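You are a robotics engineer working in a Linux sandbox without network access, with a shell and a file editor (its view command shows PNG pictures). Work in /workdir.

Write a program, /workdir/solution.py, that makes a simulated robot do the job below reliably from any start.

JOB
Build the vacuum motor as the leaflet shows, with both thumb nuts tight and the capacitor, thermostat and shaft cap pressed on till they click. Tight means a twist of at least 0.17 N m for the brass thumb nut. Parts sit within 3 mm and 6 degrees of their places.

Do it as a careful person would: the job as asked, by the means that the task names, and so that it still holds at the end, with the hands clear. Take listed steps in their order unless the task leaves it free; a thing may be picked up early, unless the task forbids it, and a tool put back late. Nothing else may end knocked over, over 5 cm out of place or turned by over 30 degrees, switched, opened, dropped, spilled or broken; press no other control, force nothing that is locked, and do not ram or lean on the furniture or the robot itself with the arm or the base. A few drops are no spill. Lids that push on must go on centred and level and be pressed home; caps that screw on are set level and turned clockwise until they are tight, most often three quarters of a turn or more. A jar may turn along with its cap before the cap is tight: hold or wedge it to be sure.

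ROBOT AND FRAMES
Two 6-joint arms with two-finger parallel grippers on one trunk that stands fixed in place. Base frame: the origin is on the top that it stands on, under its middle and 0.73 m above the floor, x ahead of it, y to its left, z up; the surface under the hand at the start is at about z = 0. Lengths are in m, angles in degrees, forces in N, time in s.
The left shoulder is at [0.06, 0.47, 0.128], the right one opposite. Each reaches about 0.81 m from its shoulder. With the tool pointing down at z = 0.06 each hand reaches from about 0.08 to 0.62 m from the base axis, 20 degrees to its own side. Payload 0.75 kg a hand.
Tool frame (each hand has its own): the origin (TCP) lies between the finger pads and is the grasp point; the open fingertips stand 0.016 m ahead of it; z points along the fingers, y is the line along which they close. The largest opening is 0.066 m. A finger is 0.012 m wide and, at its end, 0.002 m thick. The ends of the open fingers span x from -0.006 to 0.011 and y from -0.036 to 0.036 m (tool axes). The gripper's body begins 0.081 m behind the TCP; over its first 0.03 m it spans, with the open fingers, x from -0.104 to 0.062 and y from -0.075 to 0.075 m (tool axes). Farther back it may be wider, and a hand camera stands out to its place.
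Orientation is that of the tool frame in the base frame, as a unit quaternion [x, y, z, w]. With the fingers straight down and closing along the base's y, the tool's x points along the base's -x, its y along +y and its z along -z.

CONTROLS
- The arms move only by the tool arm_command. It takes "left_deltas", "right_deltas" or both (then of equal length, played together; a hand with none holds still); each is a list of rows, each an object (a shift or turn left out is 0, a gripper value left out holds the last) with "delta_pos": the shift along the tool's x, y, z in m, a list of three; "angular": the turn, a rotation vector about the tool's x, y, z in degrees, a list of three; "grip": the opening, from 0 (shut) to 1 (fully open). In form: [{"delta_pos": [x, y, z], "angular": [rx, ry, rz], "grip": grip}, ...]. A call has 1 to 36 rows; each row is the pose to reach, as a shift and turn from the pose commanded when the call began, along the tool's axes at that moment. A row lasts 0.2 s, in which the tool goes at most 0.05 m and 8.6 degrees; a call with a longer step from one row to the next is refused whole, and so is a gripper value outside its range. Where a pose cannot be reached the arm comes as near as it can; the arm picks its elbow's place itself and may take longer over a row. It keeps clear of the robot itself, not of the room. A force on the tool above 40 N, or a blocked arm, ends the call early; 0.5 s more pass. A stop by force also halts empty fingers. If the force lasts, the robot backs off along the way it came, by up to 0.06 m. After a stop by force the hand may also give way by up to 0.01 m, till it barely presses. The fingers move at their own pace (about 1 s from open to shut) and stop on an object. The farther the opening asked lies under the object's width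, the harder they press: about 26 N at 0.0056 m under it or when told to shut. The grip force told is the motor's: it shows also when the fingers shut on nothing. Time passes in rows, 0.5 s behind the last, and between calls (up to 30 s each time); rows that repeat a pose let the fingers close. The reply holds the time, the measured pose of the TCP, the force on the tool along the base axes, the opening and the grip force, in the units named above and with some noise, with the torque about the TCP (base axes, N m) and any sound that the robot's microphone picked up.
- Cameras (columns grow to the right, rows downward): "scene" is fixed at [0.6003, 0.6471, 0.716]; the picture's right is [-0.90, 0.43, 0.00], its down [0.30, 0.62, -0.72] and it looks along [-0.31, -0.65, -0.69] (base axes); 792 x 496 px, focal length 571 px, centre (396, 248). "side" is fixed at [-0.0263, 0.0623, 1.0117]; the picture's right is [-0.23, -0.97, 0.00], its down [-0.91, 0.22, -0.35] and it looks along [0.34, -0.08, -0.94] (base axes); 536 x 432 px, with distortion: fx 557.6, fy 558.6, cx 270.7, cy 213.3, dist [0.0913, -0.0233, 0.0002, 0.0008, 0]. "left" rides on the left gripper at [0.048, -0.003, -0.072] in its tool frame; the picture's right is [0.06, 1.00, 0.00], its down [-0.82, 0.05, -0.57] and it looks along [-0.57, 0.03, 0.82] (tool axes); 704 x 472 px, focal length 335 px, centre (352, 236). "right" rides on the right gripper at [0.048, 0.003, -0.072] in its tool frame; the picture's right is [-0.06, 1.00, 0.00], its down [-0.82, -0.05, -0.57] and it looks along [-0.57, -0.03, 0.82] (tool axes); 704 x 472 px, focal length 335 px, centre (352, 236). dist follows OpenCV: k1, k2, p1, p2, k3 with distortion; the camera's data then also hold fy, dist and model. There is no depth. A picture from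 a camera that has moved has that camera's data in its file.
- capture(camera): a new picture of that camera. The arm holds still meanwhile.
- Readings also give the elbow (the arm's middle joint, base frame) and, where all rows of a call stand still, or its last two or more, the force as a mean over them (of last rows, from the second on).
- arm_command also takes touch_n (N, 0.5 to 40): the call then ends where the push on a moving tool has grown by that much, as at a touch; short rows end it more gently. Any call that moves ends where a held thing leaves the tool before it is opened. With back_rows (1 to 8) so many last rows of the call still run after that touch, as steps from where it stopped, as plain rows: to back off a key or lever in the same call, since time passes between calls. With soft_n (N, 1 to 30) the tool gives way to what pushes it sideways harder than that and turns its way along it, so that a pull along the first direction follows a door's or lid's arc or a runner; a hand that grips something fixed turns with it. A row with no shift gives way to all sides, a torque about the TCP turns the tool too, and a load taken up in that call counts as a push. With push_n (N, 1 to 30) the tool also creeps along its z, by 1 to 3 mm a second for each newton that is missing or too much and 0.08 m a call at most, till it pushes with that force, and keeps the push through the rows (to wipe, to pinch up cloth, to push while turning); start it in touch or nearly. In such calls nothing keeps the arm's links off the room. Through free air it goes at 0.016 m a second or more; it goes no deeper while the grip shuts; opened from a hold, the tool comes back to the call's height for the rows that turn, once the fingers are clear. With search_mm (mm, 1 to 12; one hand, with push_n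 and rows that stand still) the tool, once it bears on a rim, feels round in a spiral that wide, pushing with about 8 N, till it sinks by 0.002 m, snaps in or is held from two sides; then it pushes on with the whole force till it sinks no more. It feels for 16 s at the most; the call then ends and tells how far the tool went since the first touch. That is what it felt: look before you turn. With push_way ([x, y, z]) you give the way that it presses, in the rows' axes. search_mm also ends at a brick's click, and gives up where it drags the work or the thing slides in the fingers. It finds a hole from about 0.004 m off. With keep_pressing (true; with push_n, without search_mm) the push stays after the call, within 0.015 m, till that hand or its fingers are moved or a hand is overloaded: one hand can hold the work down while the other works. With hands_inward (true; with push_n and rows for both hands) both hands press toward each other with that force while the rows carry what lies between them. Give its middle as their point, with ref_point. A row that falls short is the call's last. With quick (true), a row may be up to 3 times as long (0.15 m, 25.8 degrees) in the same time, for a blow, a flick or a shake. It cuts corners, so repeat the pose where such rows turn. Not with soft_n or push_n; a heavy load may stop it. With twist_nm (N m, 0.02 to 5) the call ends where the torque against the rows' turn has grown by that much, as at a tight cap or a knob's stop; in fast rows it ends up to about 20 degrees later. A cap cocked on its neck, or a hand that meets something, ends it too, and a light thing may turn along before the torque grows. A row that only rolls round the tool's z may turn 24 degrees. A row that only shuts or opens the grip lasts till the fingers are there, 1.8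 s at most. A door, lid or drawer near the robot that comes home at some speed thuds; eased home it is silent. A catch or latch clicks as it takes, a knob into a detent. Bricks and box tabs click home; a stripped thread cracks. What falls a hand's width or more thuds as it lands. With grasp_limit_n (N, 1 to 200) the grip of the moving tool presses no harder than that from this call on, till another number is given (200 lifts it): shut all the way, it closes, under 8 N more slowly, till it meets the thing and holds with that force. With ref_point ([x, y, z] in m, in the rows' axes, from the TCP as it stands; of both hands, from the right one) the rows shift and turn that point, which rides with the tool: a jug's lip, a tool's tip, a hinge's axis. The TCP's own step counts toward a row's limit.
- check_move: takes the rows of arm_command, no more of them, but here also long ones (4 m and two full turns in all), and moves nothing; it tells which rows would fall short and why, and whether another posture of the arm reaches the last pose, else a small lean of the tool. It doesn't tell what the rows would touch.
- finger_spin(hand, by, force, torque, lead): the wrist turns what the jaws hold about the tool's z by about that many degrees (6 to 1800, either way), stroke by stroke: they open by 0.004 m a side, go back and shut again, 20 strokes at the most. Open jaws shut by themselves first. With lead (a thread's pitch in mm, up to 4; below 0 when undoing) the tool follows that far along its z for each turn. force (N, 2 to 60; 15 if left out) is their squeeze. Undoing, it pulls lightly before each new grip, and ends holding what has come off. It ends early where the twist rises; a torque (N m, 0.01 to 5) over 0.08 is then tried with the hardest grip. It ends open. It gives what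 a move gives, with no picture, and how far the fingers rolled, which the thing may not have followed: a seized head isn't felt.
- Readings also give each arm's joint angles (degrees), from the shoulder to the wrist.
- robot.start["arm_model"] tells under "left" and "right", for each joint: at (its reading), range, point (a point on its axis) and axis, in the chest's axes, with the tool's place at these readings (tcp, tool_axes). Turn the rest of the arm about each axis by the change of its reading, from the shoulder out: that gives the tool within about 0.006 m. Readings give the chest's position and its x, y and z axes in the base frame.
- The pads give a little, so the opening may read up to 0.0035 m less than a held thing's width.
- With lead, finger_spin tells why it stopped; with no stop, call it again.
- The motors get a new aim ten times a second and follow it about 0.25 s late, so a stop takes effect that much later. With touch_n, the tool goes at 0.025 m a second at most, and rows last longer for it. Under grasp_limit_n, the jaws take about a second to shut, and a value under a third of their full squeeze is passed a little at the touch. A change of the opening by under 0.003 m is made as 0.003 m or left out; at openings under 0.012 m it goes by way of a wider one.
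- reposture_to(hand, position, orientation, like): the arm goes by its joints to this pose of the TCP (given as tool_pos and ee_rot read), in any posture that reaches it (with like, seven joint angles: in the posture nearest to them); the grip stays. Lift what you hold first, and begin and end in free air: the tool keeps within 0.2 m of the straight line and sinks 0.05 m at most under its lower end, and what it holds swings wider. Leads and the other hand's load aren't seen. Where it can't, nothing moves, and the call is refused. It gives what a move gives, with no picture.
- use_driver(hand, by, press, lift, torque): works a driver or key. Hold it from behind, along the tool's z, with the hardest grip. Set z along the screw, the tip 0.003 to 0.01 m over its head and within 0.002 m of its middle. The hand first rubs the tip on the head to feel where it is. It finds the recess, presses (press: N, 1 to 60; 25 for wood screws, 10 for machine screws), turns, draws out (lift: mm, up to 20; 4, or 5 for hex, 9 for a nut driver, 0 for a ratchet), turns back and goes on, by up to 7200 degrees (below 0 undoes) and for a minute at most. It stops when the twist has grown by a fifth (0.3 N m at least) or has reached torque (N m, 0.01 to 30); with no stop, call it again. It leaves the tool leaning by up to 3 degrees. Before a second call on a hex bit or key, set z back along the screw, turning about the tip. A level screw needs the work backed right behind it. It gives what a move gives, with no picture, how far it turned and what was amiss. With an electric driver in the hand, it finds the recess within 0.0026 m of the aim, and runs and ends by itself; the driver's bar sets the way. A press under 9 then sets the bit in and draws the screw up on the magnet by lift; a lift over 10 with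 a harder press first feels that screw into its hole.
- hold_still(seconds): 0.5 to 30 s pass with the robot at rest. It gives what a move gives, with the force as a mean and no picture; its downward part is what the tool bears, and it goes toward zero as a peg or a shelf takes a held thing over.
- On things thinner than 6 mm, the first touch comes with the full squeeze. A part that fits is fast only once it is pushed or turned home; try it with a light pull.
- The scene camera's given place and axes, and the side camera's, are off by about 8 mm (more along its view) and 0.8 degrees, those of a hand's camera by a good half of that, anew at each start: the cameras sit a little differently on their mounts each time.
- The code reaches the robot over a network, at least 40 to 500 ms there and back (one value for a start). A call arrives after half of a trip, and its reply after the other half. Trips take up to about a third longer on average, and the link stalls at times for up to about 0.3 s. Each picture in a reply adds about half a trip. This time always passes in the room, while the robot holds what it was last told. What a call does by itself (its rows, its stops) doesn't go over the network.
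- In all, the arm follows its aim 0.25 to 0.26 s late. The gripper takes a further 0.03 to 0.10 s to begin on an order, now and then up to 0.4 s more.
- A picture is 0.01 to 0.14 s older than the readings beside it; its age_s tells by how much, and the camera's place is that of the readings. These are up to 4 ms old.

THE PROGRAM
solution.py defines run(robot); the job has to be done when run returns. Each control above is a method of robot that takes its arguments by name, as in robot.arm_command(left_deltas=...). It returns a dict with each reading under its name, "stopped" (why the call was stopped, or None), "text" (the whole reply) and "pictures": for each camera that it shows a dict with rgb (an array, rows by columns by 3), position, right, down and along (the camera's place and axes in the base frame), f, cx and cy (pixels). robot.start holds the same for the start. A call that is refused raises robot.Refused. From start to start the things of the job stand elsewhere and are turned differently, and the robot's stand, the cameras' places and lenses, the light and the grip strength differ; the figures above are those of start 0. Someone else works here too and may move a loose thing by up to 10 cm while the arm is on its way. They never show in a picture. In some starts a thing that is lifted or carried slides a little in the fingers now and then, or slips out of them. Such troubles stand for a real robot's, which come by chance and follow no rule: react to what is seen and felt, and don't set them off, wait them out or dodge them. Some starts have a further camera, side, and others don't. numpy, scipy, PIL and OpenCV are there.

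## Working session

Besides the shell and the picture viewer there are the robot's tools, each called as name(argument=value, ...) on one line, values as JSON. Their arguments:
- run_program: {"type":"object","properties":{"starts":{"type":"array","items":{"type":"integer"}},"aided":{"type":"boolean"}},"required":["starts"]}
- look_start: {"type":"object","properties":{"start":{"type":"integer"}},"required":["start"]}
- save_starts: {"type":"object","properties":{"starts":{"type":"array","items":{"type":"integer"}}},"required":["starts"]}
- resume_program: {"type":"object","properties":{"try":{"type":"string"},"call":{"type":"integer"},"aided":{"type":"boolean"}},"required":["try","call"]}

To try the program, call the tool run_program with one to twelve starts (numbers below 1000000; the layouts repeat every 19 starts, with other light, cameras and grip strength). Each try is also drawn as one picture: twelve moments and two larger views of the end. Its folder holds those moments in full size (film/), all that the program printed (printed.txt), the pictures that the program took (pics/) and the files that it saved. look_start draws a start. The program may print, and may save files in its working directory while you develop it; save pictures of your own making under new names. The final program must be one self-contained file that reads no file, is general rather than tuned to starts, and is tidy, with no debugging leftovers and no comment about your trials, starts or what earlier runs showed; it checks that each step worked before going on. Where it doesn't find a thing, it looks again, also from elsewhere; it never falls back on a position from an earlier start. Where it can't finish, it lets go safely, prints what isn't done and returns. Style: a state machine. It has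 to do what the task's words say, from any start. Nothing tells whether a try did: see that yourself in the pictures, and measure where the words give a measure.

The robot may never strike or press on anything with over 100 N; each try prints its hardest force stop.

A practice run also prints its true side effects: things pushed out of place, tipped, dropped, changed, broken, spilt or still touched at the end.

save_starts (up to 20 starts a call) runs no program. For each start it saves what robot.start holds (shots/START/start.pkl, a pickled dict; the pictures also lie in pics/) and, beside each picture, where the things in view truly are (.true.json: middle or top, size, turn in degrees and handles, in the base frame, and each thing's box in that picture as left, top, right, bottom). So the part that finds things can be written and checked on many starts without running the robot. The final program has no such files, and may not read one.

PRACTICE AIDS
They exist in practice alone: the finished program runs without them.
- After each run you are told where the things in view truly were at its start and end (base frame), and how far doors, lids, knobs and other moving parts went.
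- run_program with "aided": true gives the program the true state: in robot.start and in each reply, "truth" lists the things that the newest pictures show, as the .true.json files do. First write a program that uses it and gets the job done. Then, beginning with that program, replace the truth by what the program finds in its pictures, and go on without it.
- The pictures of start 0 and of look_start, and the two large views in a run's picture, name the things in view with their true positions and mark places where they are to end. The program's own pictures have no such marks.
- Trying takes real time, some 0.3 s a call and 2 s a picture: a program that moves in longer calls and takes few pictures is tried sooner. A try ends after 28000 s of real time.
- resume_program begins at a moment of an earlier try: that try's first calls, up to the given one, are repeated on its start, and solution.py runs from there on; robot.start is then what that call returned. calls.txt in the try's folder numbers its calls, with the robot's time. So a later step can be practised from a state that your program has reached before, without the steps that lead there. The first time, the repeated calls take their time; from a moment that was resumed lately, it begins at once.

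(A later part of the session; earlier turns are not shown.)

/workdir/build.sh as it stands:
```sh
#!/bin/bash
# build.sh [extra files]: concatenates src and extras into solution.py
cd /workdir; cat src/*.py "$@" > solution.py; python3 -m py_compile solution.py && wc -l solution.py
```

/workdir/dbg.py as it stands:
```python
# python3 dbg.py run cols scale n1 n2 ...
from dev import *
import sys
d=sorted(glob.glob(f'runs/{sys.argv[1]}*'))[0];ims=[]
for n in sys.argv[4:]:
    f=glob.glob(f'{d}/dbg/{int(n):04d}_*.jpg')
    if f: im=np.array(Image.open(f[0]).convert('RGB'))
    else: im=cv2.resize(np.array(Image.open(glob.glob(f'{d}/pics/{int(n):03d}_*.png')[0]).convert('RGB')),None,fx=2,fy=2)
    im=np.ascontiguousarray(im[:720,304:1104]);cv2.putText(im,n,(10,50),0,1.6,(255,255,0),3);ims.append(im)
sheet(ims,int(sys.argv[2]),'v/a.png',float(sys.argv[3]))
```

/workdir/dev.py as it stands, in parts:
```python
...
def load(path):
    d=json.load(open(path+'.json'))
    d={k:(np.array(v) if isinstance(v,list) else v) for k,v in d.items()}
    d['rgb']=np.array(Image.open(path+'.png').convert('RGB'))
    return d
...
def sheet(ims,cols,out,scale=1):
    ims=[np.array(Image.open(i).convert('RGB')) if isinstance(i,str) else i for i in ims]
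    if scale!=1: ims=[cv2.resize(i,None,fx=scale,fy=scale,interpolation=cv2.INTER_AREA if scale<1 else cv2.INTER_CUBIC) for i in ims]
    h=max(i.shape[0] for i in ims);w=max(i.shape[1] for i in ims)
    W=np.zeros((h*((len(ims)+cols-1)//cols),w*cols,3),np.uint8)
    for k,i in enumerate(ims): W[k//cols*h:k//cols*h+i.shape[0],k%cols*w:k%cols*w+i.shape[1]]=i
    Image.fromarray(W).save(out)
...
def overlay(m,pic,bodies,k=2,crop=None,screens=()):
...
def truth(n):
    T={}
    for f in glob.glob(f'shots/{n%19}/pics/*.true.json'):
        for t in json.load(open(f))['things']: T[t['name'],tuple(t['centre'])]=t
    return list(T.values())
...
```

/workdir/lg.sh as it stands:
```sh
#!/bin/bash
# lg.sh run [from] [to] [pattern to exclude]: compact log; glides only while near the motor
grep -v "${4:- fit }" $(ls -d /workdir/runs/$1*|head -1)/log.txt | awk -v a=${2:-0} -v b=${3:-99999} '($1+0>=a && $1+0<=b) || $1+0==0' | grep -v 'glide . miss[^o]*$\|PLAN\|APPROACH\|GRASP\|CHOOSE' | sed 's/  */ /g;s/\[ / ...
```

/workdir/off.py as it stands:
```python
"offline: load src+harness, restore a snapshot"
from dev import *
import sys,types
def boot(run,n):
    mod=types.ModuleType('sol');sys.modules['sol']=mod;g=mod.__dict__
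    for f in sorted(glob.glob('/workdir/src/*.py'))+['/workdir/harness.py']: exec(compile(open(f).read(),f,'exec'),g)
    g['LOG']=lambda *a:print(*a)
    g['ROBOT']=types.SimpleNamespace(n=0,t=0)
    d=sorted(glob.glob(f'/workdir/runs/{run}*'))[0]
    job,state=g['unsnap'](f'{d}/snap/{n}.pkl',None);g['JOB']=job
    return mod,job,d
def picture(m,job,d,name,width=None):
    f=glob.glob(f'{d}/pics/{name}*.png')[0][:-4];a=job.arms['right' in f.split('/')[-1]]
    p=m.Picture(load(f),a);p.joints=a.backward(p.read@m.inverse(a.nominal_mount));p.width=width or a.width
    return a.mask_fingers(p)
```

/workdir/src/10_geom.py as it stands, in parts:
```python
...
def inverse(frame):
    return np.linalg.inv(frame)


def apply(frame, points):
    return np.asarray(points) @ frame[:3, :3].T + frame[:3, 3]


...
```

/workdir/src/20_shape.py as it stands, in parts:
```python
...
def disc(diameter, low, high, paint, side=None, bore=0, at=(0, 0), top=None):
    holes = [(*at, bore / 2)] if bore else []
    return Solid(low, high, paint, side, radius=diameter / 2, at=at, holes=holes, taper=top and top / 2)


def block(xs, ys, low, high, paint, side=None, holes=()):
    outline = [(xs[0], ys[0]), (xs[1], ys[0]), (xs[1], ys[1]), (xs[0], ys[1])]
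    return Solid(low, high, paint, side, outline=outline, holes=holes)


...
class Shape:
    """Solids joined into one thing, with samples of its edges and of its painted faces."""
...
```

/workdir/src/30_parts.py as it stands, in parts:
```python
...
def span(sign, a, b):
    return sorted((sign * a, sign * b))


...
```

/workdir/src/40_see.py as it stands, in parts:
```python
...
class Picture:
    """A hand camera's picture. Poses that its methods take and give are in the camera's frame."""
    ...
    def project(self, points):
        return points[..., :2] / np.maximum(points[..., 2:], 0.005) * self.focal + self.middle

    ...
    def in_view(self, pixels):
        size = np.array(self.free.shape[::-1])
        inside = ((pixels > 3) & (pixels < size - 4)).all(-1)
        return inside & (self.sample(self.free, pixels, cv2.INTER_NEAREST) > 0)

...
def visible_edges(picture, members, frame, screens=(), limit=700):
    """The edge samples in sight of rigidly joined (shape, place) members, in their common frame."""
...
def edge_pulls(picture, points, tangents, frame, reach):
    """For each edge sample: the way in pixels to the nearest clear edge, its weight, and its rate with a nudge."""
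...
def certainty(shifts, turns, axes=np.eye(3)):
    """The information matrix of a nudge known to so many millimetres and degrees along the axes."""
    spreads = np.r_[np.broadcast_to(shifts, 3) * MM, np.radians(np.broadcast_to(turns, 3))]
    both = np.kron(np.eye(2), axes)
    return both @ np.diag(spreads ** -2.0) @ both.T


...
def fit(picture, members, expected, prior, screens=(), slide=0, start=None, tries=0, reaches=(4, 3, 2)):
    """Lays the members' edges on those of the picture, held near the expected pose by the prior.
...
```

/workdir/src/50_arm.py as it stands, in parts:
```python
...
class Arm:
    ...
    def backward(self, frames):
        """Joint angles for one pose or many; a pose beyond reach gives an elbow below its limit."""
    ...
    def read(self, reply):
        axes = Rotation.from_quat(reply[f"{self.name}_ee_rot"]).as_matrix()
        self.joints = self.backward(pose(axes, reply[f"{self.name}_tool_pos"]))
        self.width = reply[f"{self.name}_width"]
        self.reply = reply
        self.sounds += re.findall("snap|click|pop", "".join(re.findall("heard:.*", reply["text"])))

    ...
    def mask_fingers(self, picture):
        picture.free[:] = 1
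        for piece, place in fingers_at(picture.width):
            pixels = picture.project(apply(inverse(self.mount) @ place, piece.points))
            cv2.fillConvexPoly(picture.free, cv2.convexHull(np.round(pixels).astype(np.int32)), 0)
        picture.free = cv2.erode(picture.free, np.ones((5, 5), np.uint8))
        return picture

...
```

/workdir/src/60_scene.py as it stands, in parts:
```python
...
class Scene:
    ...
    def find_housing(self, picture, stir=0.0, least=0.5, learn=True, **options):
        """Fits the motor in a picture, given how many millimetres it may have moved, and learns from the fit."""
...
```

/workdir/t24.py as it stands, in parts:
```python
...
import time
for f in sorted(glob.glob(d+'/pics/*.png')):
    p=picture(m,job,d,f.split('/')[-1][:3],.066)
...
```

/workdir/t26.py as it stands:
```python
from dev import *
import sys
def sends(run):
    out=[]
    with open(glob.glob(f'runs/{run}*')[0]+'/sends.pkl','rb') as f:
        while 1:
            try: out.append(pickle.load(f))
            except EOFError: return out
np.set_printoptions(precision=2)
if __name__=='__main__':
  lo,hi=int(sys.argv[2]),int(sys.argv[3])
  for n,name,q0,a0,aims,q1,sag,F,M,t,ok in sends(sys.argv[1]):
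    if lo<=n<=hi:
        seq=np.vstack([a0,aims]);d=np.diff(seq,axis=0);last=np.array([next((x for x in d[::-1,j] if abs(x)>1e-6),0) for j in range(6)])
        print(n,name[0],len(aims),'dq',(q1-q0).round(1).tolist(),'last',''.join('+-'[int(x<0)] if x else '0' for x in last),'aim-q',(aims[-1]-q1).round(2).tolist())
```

View /workdir/runs/023_start2/film.png

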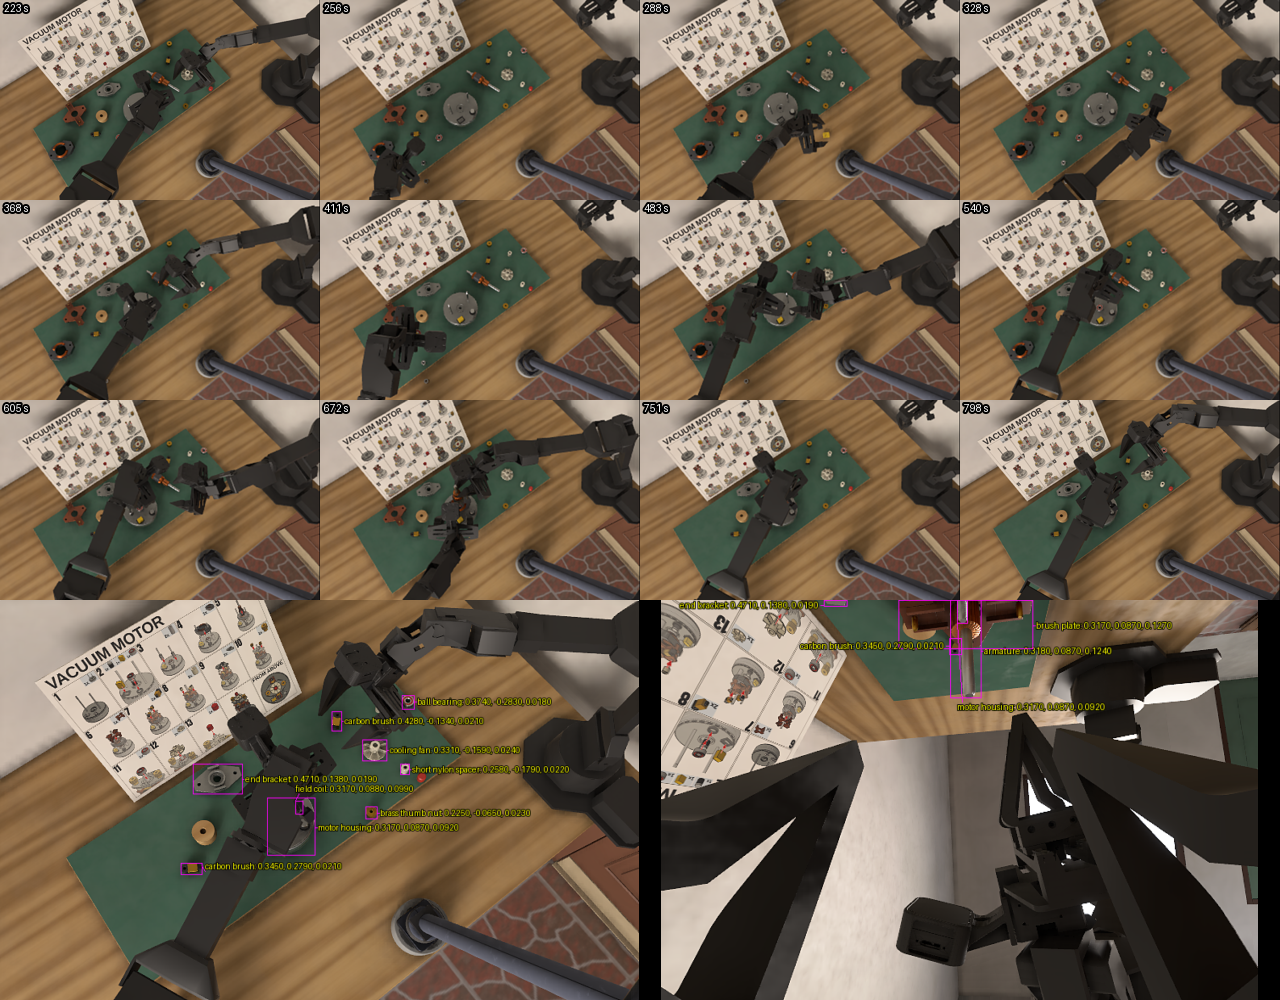

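```bash
cd /workdir && cat > exp.py <<'E'
def STOP(job,name): return name=='screw'
E
./build.sh harness.py exp.py; echo "023_start2 371" > resume.txt; ls runs/023_start2/snap; python3 t26.py 023 302 317
```

```text
1992 solution.py
283.pkl
286.pkl
288.pkl
295.pkl
299.pkl
317.pkl
324.pkl
326.pkl
330.pkl
333.pkl
340.pkl
344.pkl
351.pkl
358.pkl
365.pkl
367.pkl
371.pkl
302 r 3 dq [0.0, 0.0, 0.5, 0.2, -1.2, -0.1] last --++-- aim-q [-0.24, -2.75, -0.39, 0.81, -0.41, -0.73]
305 r 4 dq [-0.0, -0.0, 0.6, 0.4, -0.9, -0.7] last -+++-- aim-q [-0.29, -1.55, -0.23, 0.93, -0.55, -0.58]
306 r 5 dq [-0.3, -0.0, 1.6, 1.5, -1.4, -1.5] last -+++-- aim-q [-0.07, -1.29, -0.35, 0.31, -0.61, 0.02]
307 r 4 dq [0.0, 0.1, -2.5, -0.7, 2.6, 1.2] last ++--++ aim-q [0.2, -1.47, -1.33, 0.13, -0.2, 0.11]
308 r 4 dq [0.0, 0.0, 1.4, 0.5, -1.6, -0.9] last ++++-- aim-q [0.17, -1.71, -0.63, 0.28, -0.13, -0.1]
309 r 5 dq [0.0, -0.1, 1.0, 0.1, -1.0, -0.3] last -+++-- aim-q [0.1, -1.27, -0.62, 0.54, -0.16, -0.26]
310 r 4 dq [0.0, 0.1, -2.9, -0.9, 3.0, 1.3] last ++--++ aim-q [0.15, -1.67, -1.12, 0.18, -0.33, 0.29]
311 r 4 dq [-0.1, -0.1, 0.5, 0.5, -0.8, -0.6] last -+++-- aim-q [-0.21, -1.21, 0.08, 0.63, -0.89, -0.47]
312 r 6 dq [-0.0, 0.1, 2.2, 0.7, -2.4, -0.8] last ++++-- aim-q [-0.02, -0.92, -0.3, 0.63, -0.4, -0.62]
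313 r 4 dq [-0.0, 0.1, -2.0, -0.7, 2.3, 0.9] last ++--++ aim-q [0.28, -1.19, -1.59, -0.18, 0.11, 0.6]
316 r 4 dq [0.2, 0.2, 0.3, -0.0, -0.5, 0.0] last +++--+ aim-q [0.25, -1.23, -0.08, 0.07, -0.67, 0.2]
317 r 5 dq [0.1, 0.0, 1.5, 0.1, -1.4, -0.1] last ++++-- aim-q [0.2, -1.12, -0.18, 0.59, -0.58, -0.69]
```

resume_program(try="023_start2", call=371)

```text
start 2: the program ran to its end; ended at 1071 s after 127 calls; force stops 0; side effects: none; picture: runs/024_start2/film.png
truly, at the start (base frame, m): motor housing middle [0.318, 0.085, 0.092], turned -90.0 degrees; ball bearing middle [0.28, 0.214, 0.018], turned -18.0 degrees; ball bearing middle [0.374, -0.283, 0.018], turned 163.0 degrees; long steel spacer middle [0.175, 0.339, 0.016], turned -57.0 degrees; short nylon spacer middle [0.258, -0.179, 0.022], turned 114.0 degrees; long steel spacer middle [0.233, 0.31, 0.028], turned 87.0 degrees; short nylon spacer middle [0.398, -0.225, 0.022], turned 7.0 degrees; field coil middle [0.365, 0.412, 0.03], turned -96.0 degrees; armature middle [0.359, -0.046, 0.031], turned -71.0 degrees; brush plate middle [0.458, 0.3, 0.029], turned -90.0 degrees; carbon brush middle [0.345, 0.279, 0.021], turned -30.0 degrees; carbon brush middle [0.428, -0.134, 0.021], turned -139.0 degrees; end bracket middle [0.471, 0.138, 0.019], turned -107.0 degrees; cooling fan middle [0.331, -0.159, 0.024], turned 30.0 degrees; brass thumb nut middle [0.225, -0.065, 0.023], turned -51.0 degrees; brass thumb nut middle [0.484, -0.182, 0.023], turned 90.0 degrees
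truly, at the end (base frame, m): motor housing middle [0.317, 0.087, 0.092], turned -91.0 degrees; ball bearing middle [0.317, 0.087, 0.062], turned 162.0 degrees; ball bearing middle [0.374, -0.283, 0.018], turned 163.0 degrees; long steel spacer middle [0.317, 0.048, 0.072], turned 51.0 degrees; short nylon spacer middle [0.318, 0.126, 0.143], turned 130.0 degrees; long steel spacer middle [0.318, 0.125, 0.072], turned 75.0 degrees; short nylon spacer middle [0.317, 0.049, 0.143], turned 45.0 degrees; field coil middle [0.317, 0.087, 0.099], turned -91.0 degrees; armature middle [0.318, 0.087, 0.124], turned 136.0 degrees; brush plate middle [0.317, 0.087, 0.127], turned -90.0 degrees; carbon brush middle [0.285, 0.088, 0.142], turned 89.0 degrees; carbon brush middle [0.35, 0.088, 0.142], turned -91.0 degrees; end bracket middle [0.471, 0.138, 0.019], turned -107.0 degrees; cooling fan middle [0.331, -0.159, 0.024], turned 30.0 degrees; brass thumb nut middle [0.225, -0.065, 0.023], turned -51.0 degrees; brass thumb nut middle [0.484, -0.182, 0.023], turned 90.0 degrees
back (most recent call last):
  File "solution.py", line 1988, in run
    job.run(getattr(job, state))
    ~~~~~~~^^^^^^^^^^^^^^^^^^^^^
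  File "solution.py", line 1672, in run
    state = state()
  File "solution.py", line 1951, in g
    try: out = f(self)
               ~^^^^^^
  File "solution.py", line 1745, in plan
    raise Trouble("no grasp was found")
<run_path>.Trouble: no grasp was found

calls 498 t 1069.9
```

```bash
cd /workdir && ./lg.sh 024 | head -70; ls runs/024_start2/dbg | tail -12
```

```text
371 0s move left lean 10 (-9, 12, 0, 16) cost 2.1 goal
374 810s seen brush q1.38 at [343.4 277.5 21.1] was [343.4 277.5 21.] tilt 1
381 822s BRING brush cpu3
384 839s INSERT brush cpu4
386 839s WATCH [0.8 1.8 12.7] [1.7 -0.2 -0.2] play [-0.2 -0.4 0.8] [0. 0. 0.2] held [0. 0. -0.9] [1.6 0.3 0.]
387 843s off [-0.2 0.8 10.5] [0.2 -0.1 -0.3] F[5.8, -12.0, 2.2] w14.6 
389 843s WATCH [-0.3 1. 10.] [-0.4 0.2 -0.5] play [-0.2 -0.3 1.1] [-0. 0. 0.2] held [0. 0.1 -0.7] [1.1 0.5 -0.1]
390 848s off [-0.3 -0.2 4.7] [0.1 0.2 0.2] F[-1.5, 1.5, 1.5] w14.6 
391 850s off [0.5 -0.3 -5.] [-0.1 0.1 0.] F[0.5, -1.3, 2.4] w14.6 
391 850s LOWER brush cpu7
392 852s off [-0.3 -0.5 -13.9] [-0.4 0.4 -0.1] F[0.9, -1.3, 7.5] w14.6 
393 853s RELEASE brush cpu7
397 856s move left lean 40 (-9, 12, 180, 16) cost 4.0 goal
400 871s seen brush q1.57 at [430.1 -135.6 18.2] was [429. -134.4 19.2] tilt 0
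407 884s BRING brush cpu11
410 896s INSERT brush cpu11
412 896s WATCH [0.4 2. 17.5] [0.7 0. 0.7] play [0.1 -0.2 0.2] [0. -0. -0.2] held [-0.2 1.7 1.] [0.6 -0.1 0.6]
413 900s off [-0.6 0.8 8.8] [0.2 0.4 -0.5] F[4.1, -12.0, -0.1] w14.6 
415 900s WATCH [-0.6 0.4 8.9] [0.2 0.3 -0.4] play [0.2 -0.3 0.1] [0. -0. -0.4] held [-0.2 1.9 0.9] [0.8 -0.2 0.6]
416 904s off [-0.3 0.6 6.] [0. -0.2 0.1] F[-0.3, 0.9, 3.8] w14.6 
417 906s off [0.7 1.2 -2.] [0.2 -0.5 0.3] F[0.8, -2.4, 6.8] w14.6 
418 908s off [0.8 -0.8 8.8] [-0.2 0. 0.1] F[1.5, -1.7, -7.2] w14.6 
419 910s off [0.4 -0.7 4.4] [-0.3 -0.5 0.1] F[1.0, -3.0, 2.6] w14.6 
420 912s off [-1. 0.9 -4.2] [0.2 0. 0.] F[0.3, -0.6, 3.3] w14.6 
420 912s LOWER brush cpu14
421 914s off [-2.4 3.6 -15.4] [0.5 0.2 0.3] F[-0.3, -0.4, 2.8] w14.6 
422 915s RELEASE brush cpu14
426 918s move left lean 30 (0, 12, 90, 16) cost 2.0 goal
430 934s seen nylon spacer q1.86 at [259.2 -179.3 22.2] was [259.2 -179.5 22.] tilt 1
437 946s BRING nylon spacer cpu16
440 961s INSERT nylon spacer cpu17
442 961s WATCH [-1.1 0.1 16.5] [0.2 -0.4 -0.3] held [0.2 -0. -0.7] [0. -0.7 -0.]
443 965s off [-0.4 -1. 9.7] [-0.1 0.2 -0.4] F[-0.4, -0.1, 4.4] w14.6 
445 965s WATCH [0.4 -1.2 9.7] [-0.1 0.2 -0.3] held [0.1 -0. -0.7] [0. -0.6 -0.]
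446 968s off [-0.1 0.6 5.9] [-0.1 -0.2 -0.4] F[0.7, -1.9, 3.7] w14.6 
447 971s off [1. 0.4 0.8] [0.1 -0.7 -0.2] F[-0.2, 1.2, 14.5] w14.6 
448 972s off [0.6 -0.1 10.1] [-0.1 -0.2 0.1] F[0.4, -0.5, -5.1] w14.6 
449 974s off [-0.3 1.2 1.9] [-0. -0. 0.3] F[-0.2, -0.9, 4.2] w14.6 
450 976s off [0.3 0.4 -0.2] [0. -0.5 0.5] F[-0.3, 0.6, 11.5] w14.6 
451 978s off [0.2 -0.1 12.6] [-0.1 -0.3 0.4] F[0.9, -0.8, -5.7] w14.6 
452 980s off [-0.3 -1.4 4.] [0. -0.2 0.6] F[1.1, 0.9, 4.3] w14.6 
453 982s off [0.4 -0. -0.3] [0.3 -0.3 0.5] F[-2.8, 4.0, 8.7] w14.6 
454 984s off [0. -1.4 11.7] [0. -0.4 0.3] F[0.7, -2.1, -5.6] w14.6 
456 984s WATCH [0.2 -1.5 11.9] [-0. 0.3 0.2] held [-0.2 -0. -0.7] [0. 0.1 -0.]
457 988s off [1. 0.1 4.] [0.1 0.1 -0.] F[-0.6, -2.3, 4.0] w14.6 
458 990s off [0.7 0.5 0.2] [0.1 -0.4 0.1] F[-1.4, 0.4, 12.7] w14.6 
459 991s off [0.9 0.4 11.7] [-0.1 -0.2 0.2] F[1.4, -2.4, -5.0] w14.6 
460 993s off [-0.6 0. 3.9] [0.2 -0. 0.3] F[3.6, -4.1, 3.3] w14.6 
461 995s off [-1.5 0.7 -3.4] [-0.1 -0.1 0.3] F[0.8, -1.6, 4.2] w14.6 
461 995s LOWER nylon spacer cpu20
462 998s off [-1.5 0.4 -36.2] [-0.1 -0.6 -0.] F[-3.8, 4.0, 10.0] w14.6 
463 1000s RELEASE nylon spacer cpu20
467 1004s move right lean 20 (0, 12, 90, 16) cost 1.6 goal
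472 1016s seen nylon spacer q2.06 at [396.5 -225.1 24.3] was [396.9 -224.8 23.5] tilt 1
479 1028s BRING nylon spacer cpu22
482 1039s INSERT nylon spacer cpu22
484 1039s WATCH [1.5 -1.7 10.1] [-0.1 -1.9 0.7] held [1.1 0.1 -0.9] [-0. -2. -0.]
485 1043s off [-1.1 -1.6 14.2] [-0.4 -0.5 0.3] F[-8.9, -17.1, -7.6] w14.8 
487 1043s WATCH [-1.6 -1.1 13.9] [-0.3 -0.5 0.4] held [1.1 0.1 -0.9] [0. -2.1 0.]
488 1048s off [0.3 0.7 1.2] [0.3 0.3 0.5] F[-5.8, -11.1, -3.4] w14.8 
489 1049s off [0.5 -0.1 -6.2] [0.1 0.3 0.7] F[11.3, 20.9, 5.6] w14.8 
489 1049s LOWER nylon spacer cpu25
490 1053s off [0.6 -0. -37.6] [-0.1 -0.3 0.5] F[9.3, 17.3, 6.5] w14.8 
491 1054s RELEASE nylon spacer cpu25
495 1057s move left lean 10 (0, 9, 90, 53.4) cost 2.0 goal
498 1070s seen end bracket q0.87 at [474.8 143.8 14.] was [475.9 145.5 13.4] tilt 160
498 1070s TROUBLE no grasp was found
498 1070s Traceback (most recent call last):
 File "solution.py", line 1988, in run
 job.run(getattr(job, state))
0442_right.jpg
0444_left.jpg
0445_right.jpg
0455_left.jpg
0456_right.jpg
0472_right.jpg
0479_right.jpg
0483_right.jpg
0484_left.jpg
0486_right.jpg
0487_left.jpg
0498_left.jpg
```

```bash
cd /workdir && python3 dbg.py 024 3 0.6 498 444 445 388 389 415 && python3 - <<'E'
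from dev import *
for t in truth(2): print(t)
E
```

```text
{'name': 'motor housing', 'centre': [0.318, 0.085, 0.092], 'size': [0.132, 0.132, 0.159], 'yaw': -90.0, 'tilt': 0, 'foot_top_z': [0.012, 0.171], 'box': [170, 0, 371, 153]}
{'name': 'ball bearing', 'centre': [0.28, 0.214, 0.018], 'size': [0.026, 0.026, 0.012], 'yaw': -18.0, 'tilt': 0, 'foot_top_z': [0.012, 0.024], 'box': [431, 7, 465, 44]}
{'name': 'ball bearing', 'centre': [0.374, -0.283, 0.018], 'size': [0.026, 0.026, 0.012], 'yaw': 163.0, 'tilt': 0, 'foot_top_z': [0.012, 0.024]}
{'name': 'long steel spacer', 'centre': [0.175, 0.339, 0.016], 'size': [0.016, 0.016, 0.032], 'yaw': -57.0, 'tilt': 0, 'foot_top_z': [0.0, 0.032]}
{'name': 'short nylon spacer', 'centre': [0.258, -0.179, 0.022], 'size': [0.016, 0.016, 0.019], 'yaw': 114.0, 'tilt': 0, 'foot_top_z': [0.012, 0.031]}
{'name': 'long steel spacer', 'centre': [0.233, 0.31, 0.028], 'size': [0.016, 0.016, 0.032], 'yaw': 87.0, 'tilt': 0, 'foot_top_z': [0.012, 0.044]}
{'name': 'short nylon spacer', 'centre': [0.398, -0.225, 0.022], 'size': [0.016, 0.016, 0.019], 'yaw': 7.0, 'tilt': 0, 'foot_top_z': [0.012, 0.031], 'box': [0, 134, 13, 153]}
{'name': 'field coil', 'centre': [0.365, 0.412, 0.03], 'size': [0.092, 0.056, 0.036], 'yaw': -96.0, 'tilt': 0, 'foot_top_z': [0.012, 0.048], 'box': [584, 104, 704, 177]}
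{'name': 'armature', 'centre': [0.359, -0.046, 0.031], 'size': [0.037, 0.037, 0.16], 'yaw': -71.0, 'tilt': 90, 'foot_top_z': [0.012, 0.049], 'box': [94, 16, 198, 166]}
{'name': 'brush plate', 'centre': [0.458, 0.3, 0.029], 'size': [0.094, 0.104, 0.034], 'yaw': -90.0, 'tilt': 0, 'foot_top_z': [0.012, 0.046], 'box': [452, 173, 525, 262]}
{'name': 'carbon brush', 'centre': [0.345, 0.279, 0.021], 'size': [0.016, 0.036, 0.018], 'yaw': -30.0, 'tilt': 0, 'foot_top_z': [0.012, 0.03], 'box': [485, 94, 525, 128]}
{'name': 'carbon brush', 'centre': [0.428, -0.134, 0.021], 'size': [0.016, 0.036, 0.018], 'yaw': -139.0, 'tilt': 0, 'foot_top_z': [0.012, 0.03], 'box': [79, 160, 115, 185]}
{'name': 'end bracket', 'centre': [0.471, 0.138, 0.019], 'size': [0.098, 0.054, 0.014], 'yaw': -107.0, 'tilt': 0, 'foot_top_z': [0.012, 0.026], 'box': [306, 194, 392, 244]}
{'name': 'cooling fan', 'centre': [0.331, -0.159, 0.024], 'size': [0.05, 0.05, 0.024], 'yaw': 30.0, 'tilt': 0, 'foot_top_z': [0.012, 0.036], 'box': [0, 43, 65, 104]}
{'name': 'brass thumb nut', 'centre': [0.225, -0.065, 0.023], 'size': [0.022, 0.022, 0.022], 'yaw': -51.0, 'tilt': 0, 'foot_top_z': [0.012, 0.034]}
{'name': 'brass thumb nut', 'centre': [0.484, -0.182, 0.023], 'size': [0.022, 0.022, 0.022], 'yaw': 90.0, 'tilt': 0, 'foot_top_z': [0.012, 0.034]}
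```

View /workdir/v/a.png

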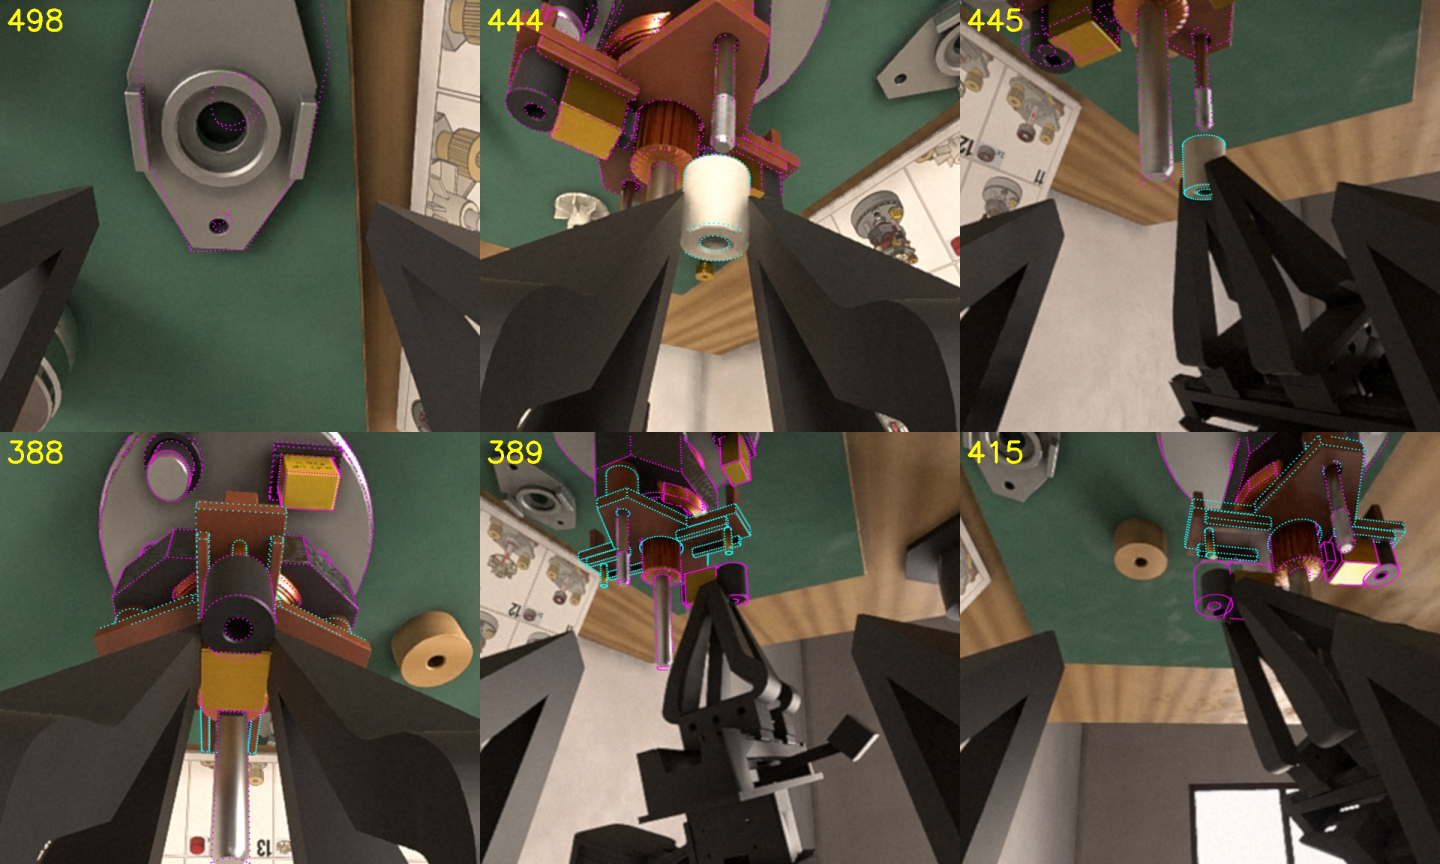

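```bash
cd /workdir && cat > t27.py <<'E'
from off import *
m,job,d=boot('024',495)
sc=job.scene
ims=[]
# fit heights of plate solids on the built motor
import itertools
def plate(leg,top,pin,rail):
    return m.Shape(m.plate([(47, 9), (14, 24.1)], leg, top, "brown", holes=m.STUD_HOLES + [(0, 0, 12.75)]),
    *[m.block((-12.1, 12.1), m.span(s, 20, 52), leg, top, "brown") for s in m.SIDES],
    *[m.block(m.span(t, 8.5, 11.7), m.span(s, 16.2, 46), top, rail, "brown") for s in m.SIDES for t in m.SIDES],
    *[m.disc(3.8, top, pin, "brass", at=(0, s * m.PIN)) for s in m.SIDES],
    *[m.disc(16, 0, leg, "brown", at=(s * m.STUD, 0), bore=6.8) for s in m.SIDES])
m2,job2,d2=boot('023',371)
P=[picture(m,job,d,n,w) for n,w in (('*386_',.066),('*389_',.066))] if 0 else None
print(sorted(glob.glob(d+'/pics/*.png'))[:12])
E
python3 t27.py; head -5 runs/024_start2/calls.txt | cut -c1-150
```

```text
['/workdir/runs/024_start2/pics/427_right.png', '/workdir/runs/024_start2/pics/430_left.png', '/workdir/runs/024_start2/pics/438_left.png', '/workdir/runs/024_start2/pics/442_left.png', '/workdir/runs/024_start2/pics/443_right.png', '/workdir/runs/024_start2/pics/445_left.png', '/workdir/runs/024_start2/pics/446_right.png', '/workdir/runs/024_start2/pics/453_left.png', '/workdir/runs/024_start2/pics/454_right.png', '/workdir/runs/024_start2/pics/458_left.png', '/workdir/runs/024_start2/pics/465_left.png', '/workdir/runs/024_start2/pics/469_left.png']
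1 2.2 s arm_command
2 4.6 s arm_command
3 7.0 s arm_command
4 9.4 s arm_command
5 11.2 s arm_command
```

```bash
cd /workdir && ls runs/024_start2/pics/*.png | xargs -n1 basename | tr '\n' ' '; echo; grep capture runs/024_start2/calls.txt | awk '$1>370{printf $1" "}'; tail -2 runs/024_start2/calls.txt;  ls runs/022_start2/pics/*.png | xargs -n1 basename | tr '\n' ' ' | cut -c1-200
```

```text
427_right.png 430_left.png 438_left.png 442_left.png 443_right.png 445_left.png 446_right.png 453_left.png 454_right.png 458_left.png 465_left.png 469_left.png 470_right.png 472_left.png 473_right.png 484_left.png 485_right.png 489_left.png 496_left.png 501_left.png 502_right.png 504_left.png 505_right.png 515_left.png 516_right.png 526_left.png 527_right.png 533_right.png 540_right.png 544_right.png 545_left.png 547_right.png 548_left.png 555_left.png 556_right.png 560_left.png 
371 374 381 385 386 388 389 396 397 400 407 411 412 414 415 425 426 430 437 441 442 444 445 455 456 466 467 472 479 483 484 486 487 494 495 498 497 1069.9 s arm_command
498 1070.3 s capture
138_right.png 143_left.png 146_left.png 153_left.png 156_left.png 164_left.png 171_left.png 176_left.png 186_left.png 193_left.png 199_left.png 200_right.png 202_left.png 203_right.png 213_left.png 21
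```

```bash
cd /workdir && cat >> off.py <<'E'
def picfile(d,n):
    "the picture of call n"
    caps=[int(l.split()[0]) for l in open(d+'/calls.txt') if 'capture' in l]
    fs=[f for f in sorted(glob.glob(d+'/pics/*.png'),key=lambda f:int(f.split('/')[-1].split('_')[0])) if not f.split('/')[-1].startswith('000_')]
    return dict(zip(caps[::-1],fs[::-1]))[n][:-4]
def pic(m,job,d,n,width=None):
    f=picfile(d,n);a=job.arms['right' in f.split('/')[-1]]
    p=m.Picture(load(f),a);p.joints=a.backward(p.read@m.inverse(a.nominal_mount));p.width=width or a.width
    return a.mask_fingers(p)
E
cat > t27.py <<'E'
from off import *
m,job,d=boot('024',371)
sc=job.scene
ims=[]
for n in (386,389,396,412):
    p=pic(m,job,d,n,.066)
    f=sc.find_housing(p,stir=2,tries=20,learn=False)
    print(n,f.score)
    im=overlay(m,p,[(sc.built,f.frame)],k=5)
    u,v=p.project(m.apply(f.frame,[0,0,.11]))*5
    ims.append(cv2.getRectSubPix(im,(900,620),(float(u),float(v))))
sheet(ims,2,'v/a.png',.9)
E
python3 t27.py
```

```text
Traceback (most recent call last):
  File "/workdir/t27.py", line 8, in <module>
    print(n,f.score)
            ^^^^^^^
AttributeError: 'NoneType' object has no attribute 'score'
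```

View /workdir/v/a.png

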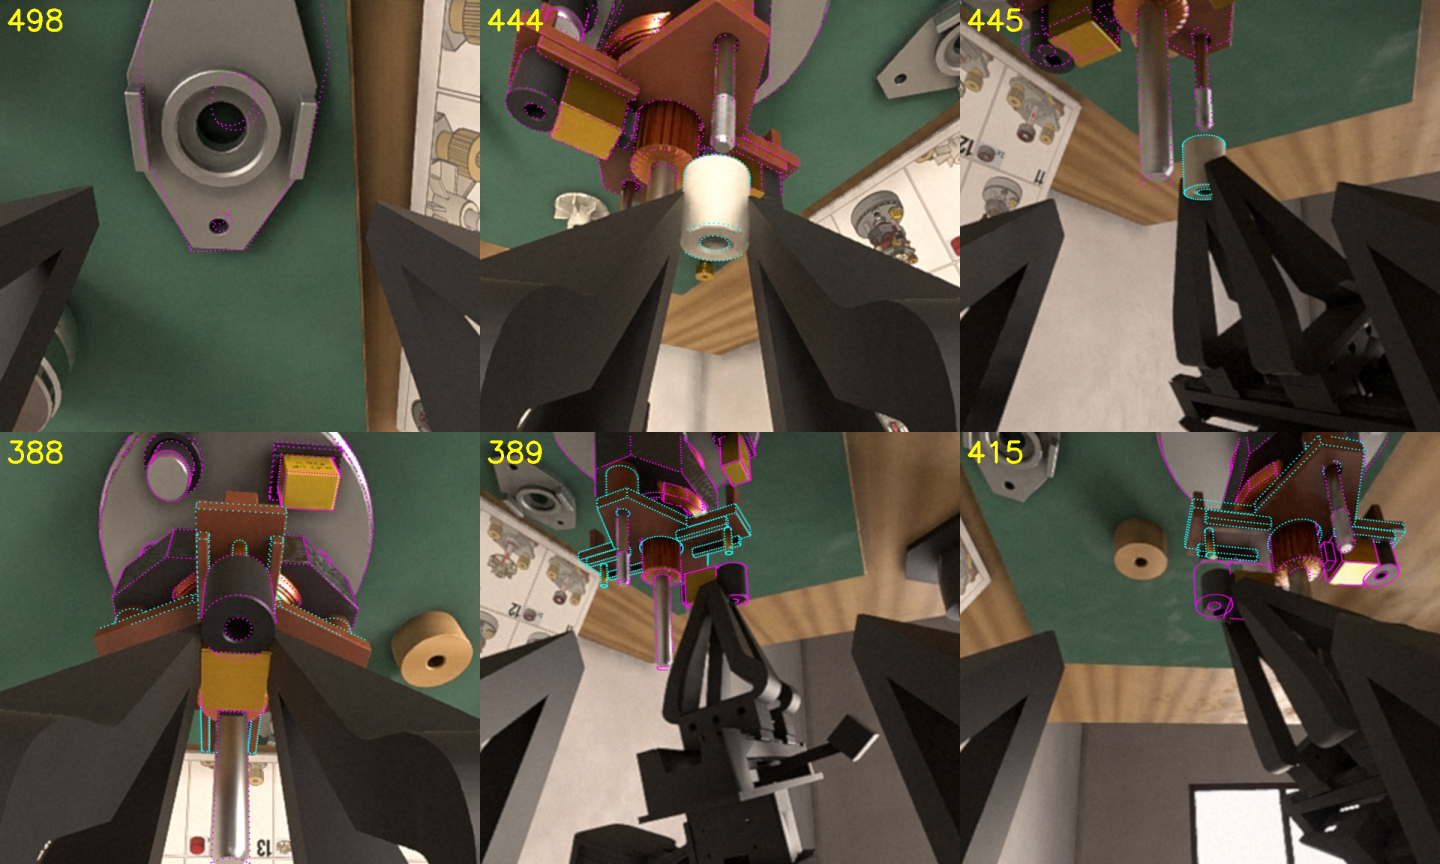

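```bash
cd /workdir && cat > mfit.py <<'E'
"refine model dimensions: build(p) -> members; views = [(picture, frame, screens)]"
from off import *
def scan(m,build,p,views,names,rounds=2,span=2.0,watch=None):
    for r in range(rounds):
        mem=build(p)
        for v in views:
            v[1]=m.fit(v[0],mem,v[1],m.certainty(3,1),screens=v[2],tries=6).frame
        for k in names:
            # Gauss-Newton-free scan on sharp edge score
            xs=p[k]+np.linspace(-span,span,9)/(1+r);ss=[]
            for x in xs:
                mem=build({**p,k:x});s=0
                for pc,fr,scr in views:
                    P,T=m.visible_edges(pc,mem,fr,scr,limit=100000)
                    pull,w,_=m.edge_pulls(pc,P,T,fr,2)
                    s+=(w*np.exp(-(pull/0.8)**2)-0.25*pc.in_view(pc.project(m.apply(fr,P)))).sum()
                ss.append(s)
            ss=np.array(ss);w=np.exp((ss-ss.max())/(0.15*np.ptp(ss)+1e-9));x=(w@xs)/w.sum()
            print(r,k,f'{p[k]:.1f} -> {x:.2f}',np.round(ss-ss.max()).astype(int),flush=True);p[k]=x
    return p
def view(m,job,d,n,width=.066):
    p=pic(m,job,d,n,width);f=job.scene.find_housing(p,stir=2,tries=20,learn=False,least=0.2)
    return [p,f.frame,[]] if f else None
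E
cat > t27.py <<'E'
from mfit import *
m,job,d=boot('024',371)
V=[v for v in (view(m,job,d,n) for n in (371,386,389,397,412,415,426)) if v]
seat={s:f for s,f in job.scene.built}
def build(p):
    pl=m.Shape(m.plate([(47, 9), (14, 24.1)], p['leg'], p['top'], "brown", holes=m.STUD_HOLES + [(0, 0, 12.75)]),
    *[m.block((-12.1, 12.1), m.span(s, 20, 52), p['leg'], p['top'], "brown") for s in m.SIDES],
    *[m.block(m.span(t, 8.5, 11.7), m.span(s, 16.2, 46), p['top'], p['rail'], "brown") for s in m.SIDES for t in m.SIDES],
    *[m.disc(3.8, p['top'], p['pin'], "brass", at=(0, s * m.PIN)) for s in m.SIDES],
    *[m.disc(16, 0, p['leg'], "brown", at=(s * m.STUD, 0), bore=6.8) for s in m.SIDES])
    out=[]
    for s,f in job.scene.built:
        f=f.copy()
        if s is m.PLATE: s=pl;f[2,3]=.098
        if s is m.ARMATURE: f[2,3]=p['arm']/1e3
        if s is m.COIL: f[2,3]=p['coil']/1e3
        out.append((s,f))
    return out
p=scan(m,build,dict(leg=16.5,top=22,rail=26,pin=34,arm=32.5,coil=69),V,['top','leg','rail','pin','arm','coil'])
ims=[]
for pc,fr,_ in V[1:5]:
    im=overlay(m,pc,[(build(p),fr)],k=5)
    u,v=pc.project(m.apply(fr,[0,0,.11]))*5
    ims.append(cv2.getRectSubPix(im,(900,620),(float(u),float(v))))
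sheet(ims,2,'v/a.png',.9)
E
time python3 t27.py
```

```text
0 top 22.0 -> 21.98 [-281 -229 -165  -67    0  -68 -193 -271 -317]
0 leg 16.5 -> 17.08 [-116 -122 -133  -98  -35    0  -19  -67 -117]
0 rail 26.0 -> 26.23 [-137 -158 -183 -122   -4    0 -130 -225 -234]
0 pin 34.0 -> 32.65 [-14   0  -4 -23 -29 -33 -32 -36 -38]
0 arm 32.5 -> 32.00 [-28 -17 -11   0  -5 -19 -43 -62 -76]
0 coil 69.0 -> 68.56 [-226 -141  -44    0  -37 -102 -142 -165 -215]
1 top 22.0 -> 22.13 [-227 -184 -128  -58   -8    0  -46 -116 -192]
1 leg 17.1 -> 17.12 [-102  -82  -46  -12    0   -6  -33  -72 -101]
1 rail 26.2 -> 26.22 [-172 -133  -86  -24    0  -22  -88 -160 -220]
1 pin 32.7 -> 32.61 [-29 -20  -7   0   0  -2  -9 -21 -28]
1 arm 32.0 -> 31.84 [ -9 -11  -2   0   0  -5  -8 -16 -17]
1 coil 68.6 -> 68.48 [-173 -113  -54   -7    0  -37  -92 -148 -194]
real	0m57.548s
user	0m56.525s
sys	0m0.302s
```

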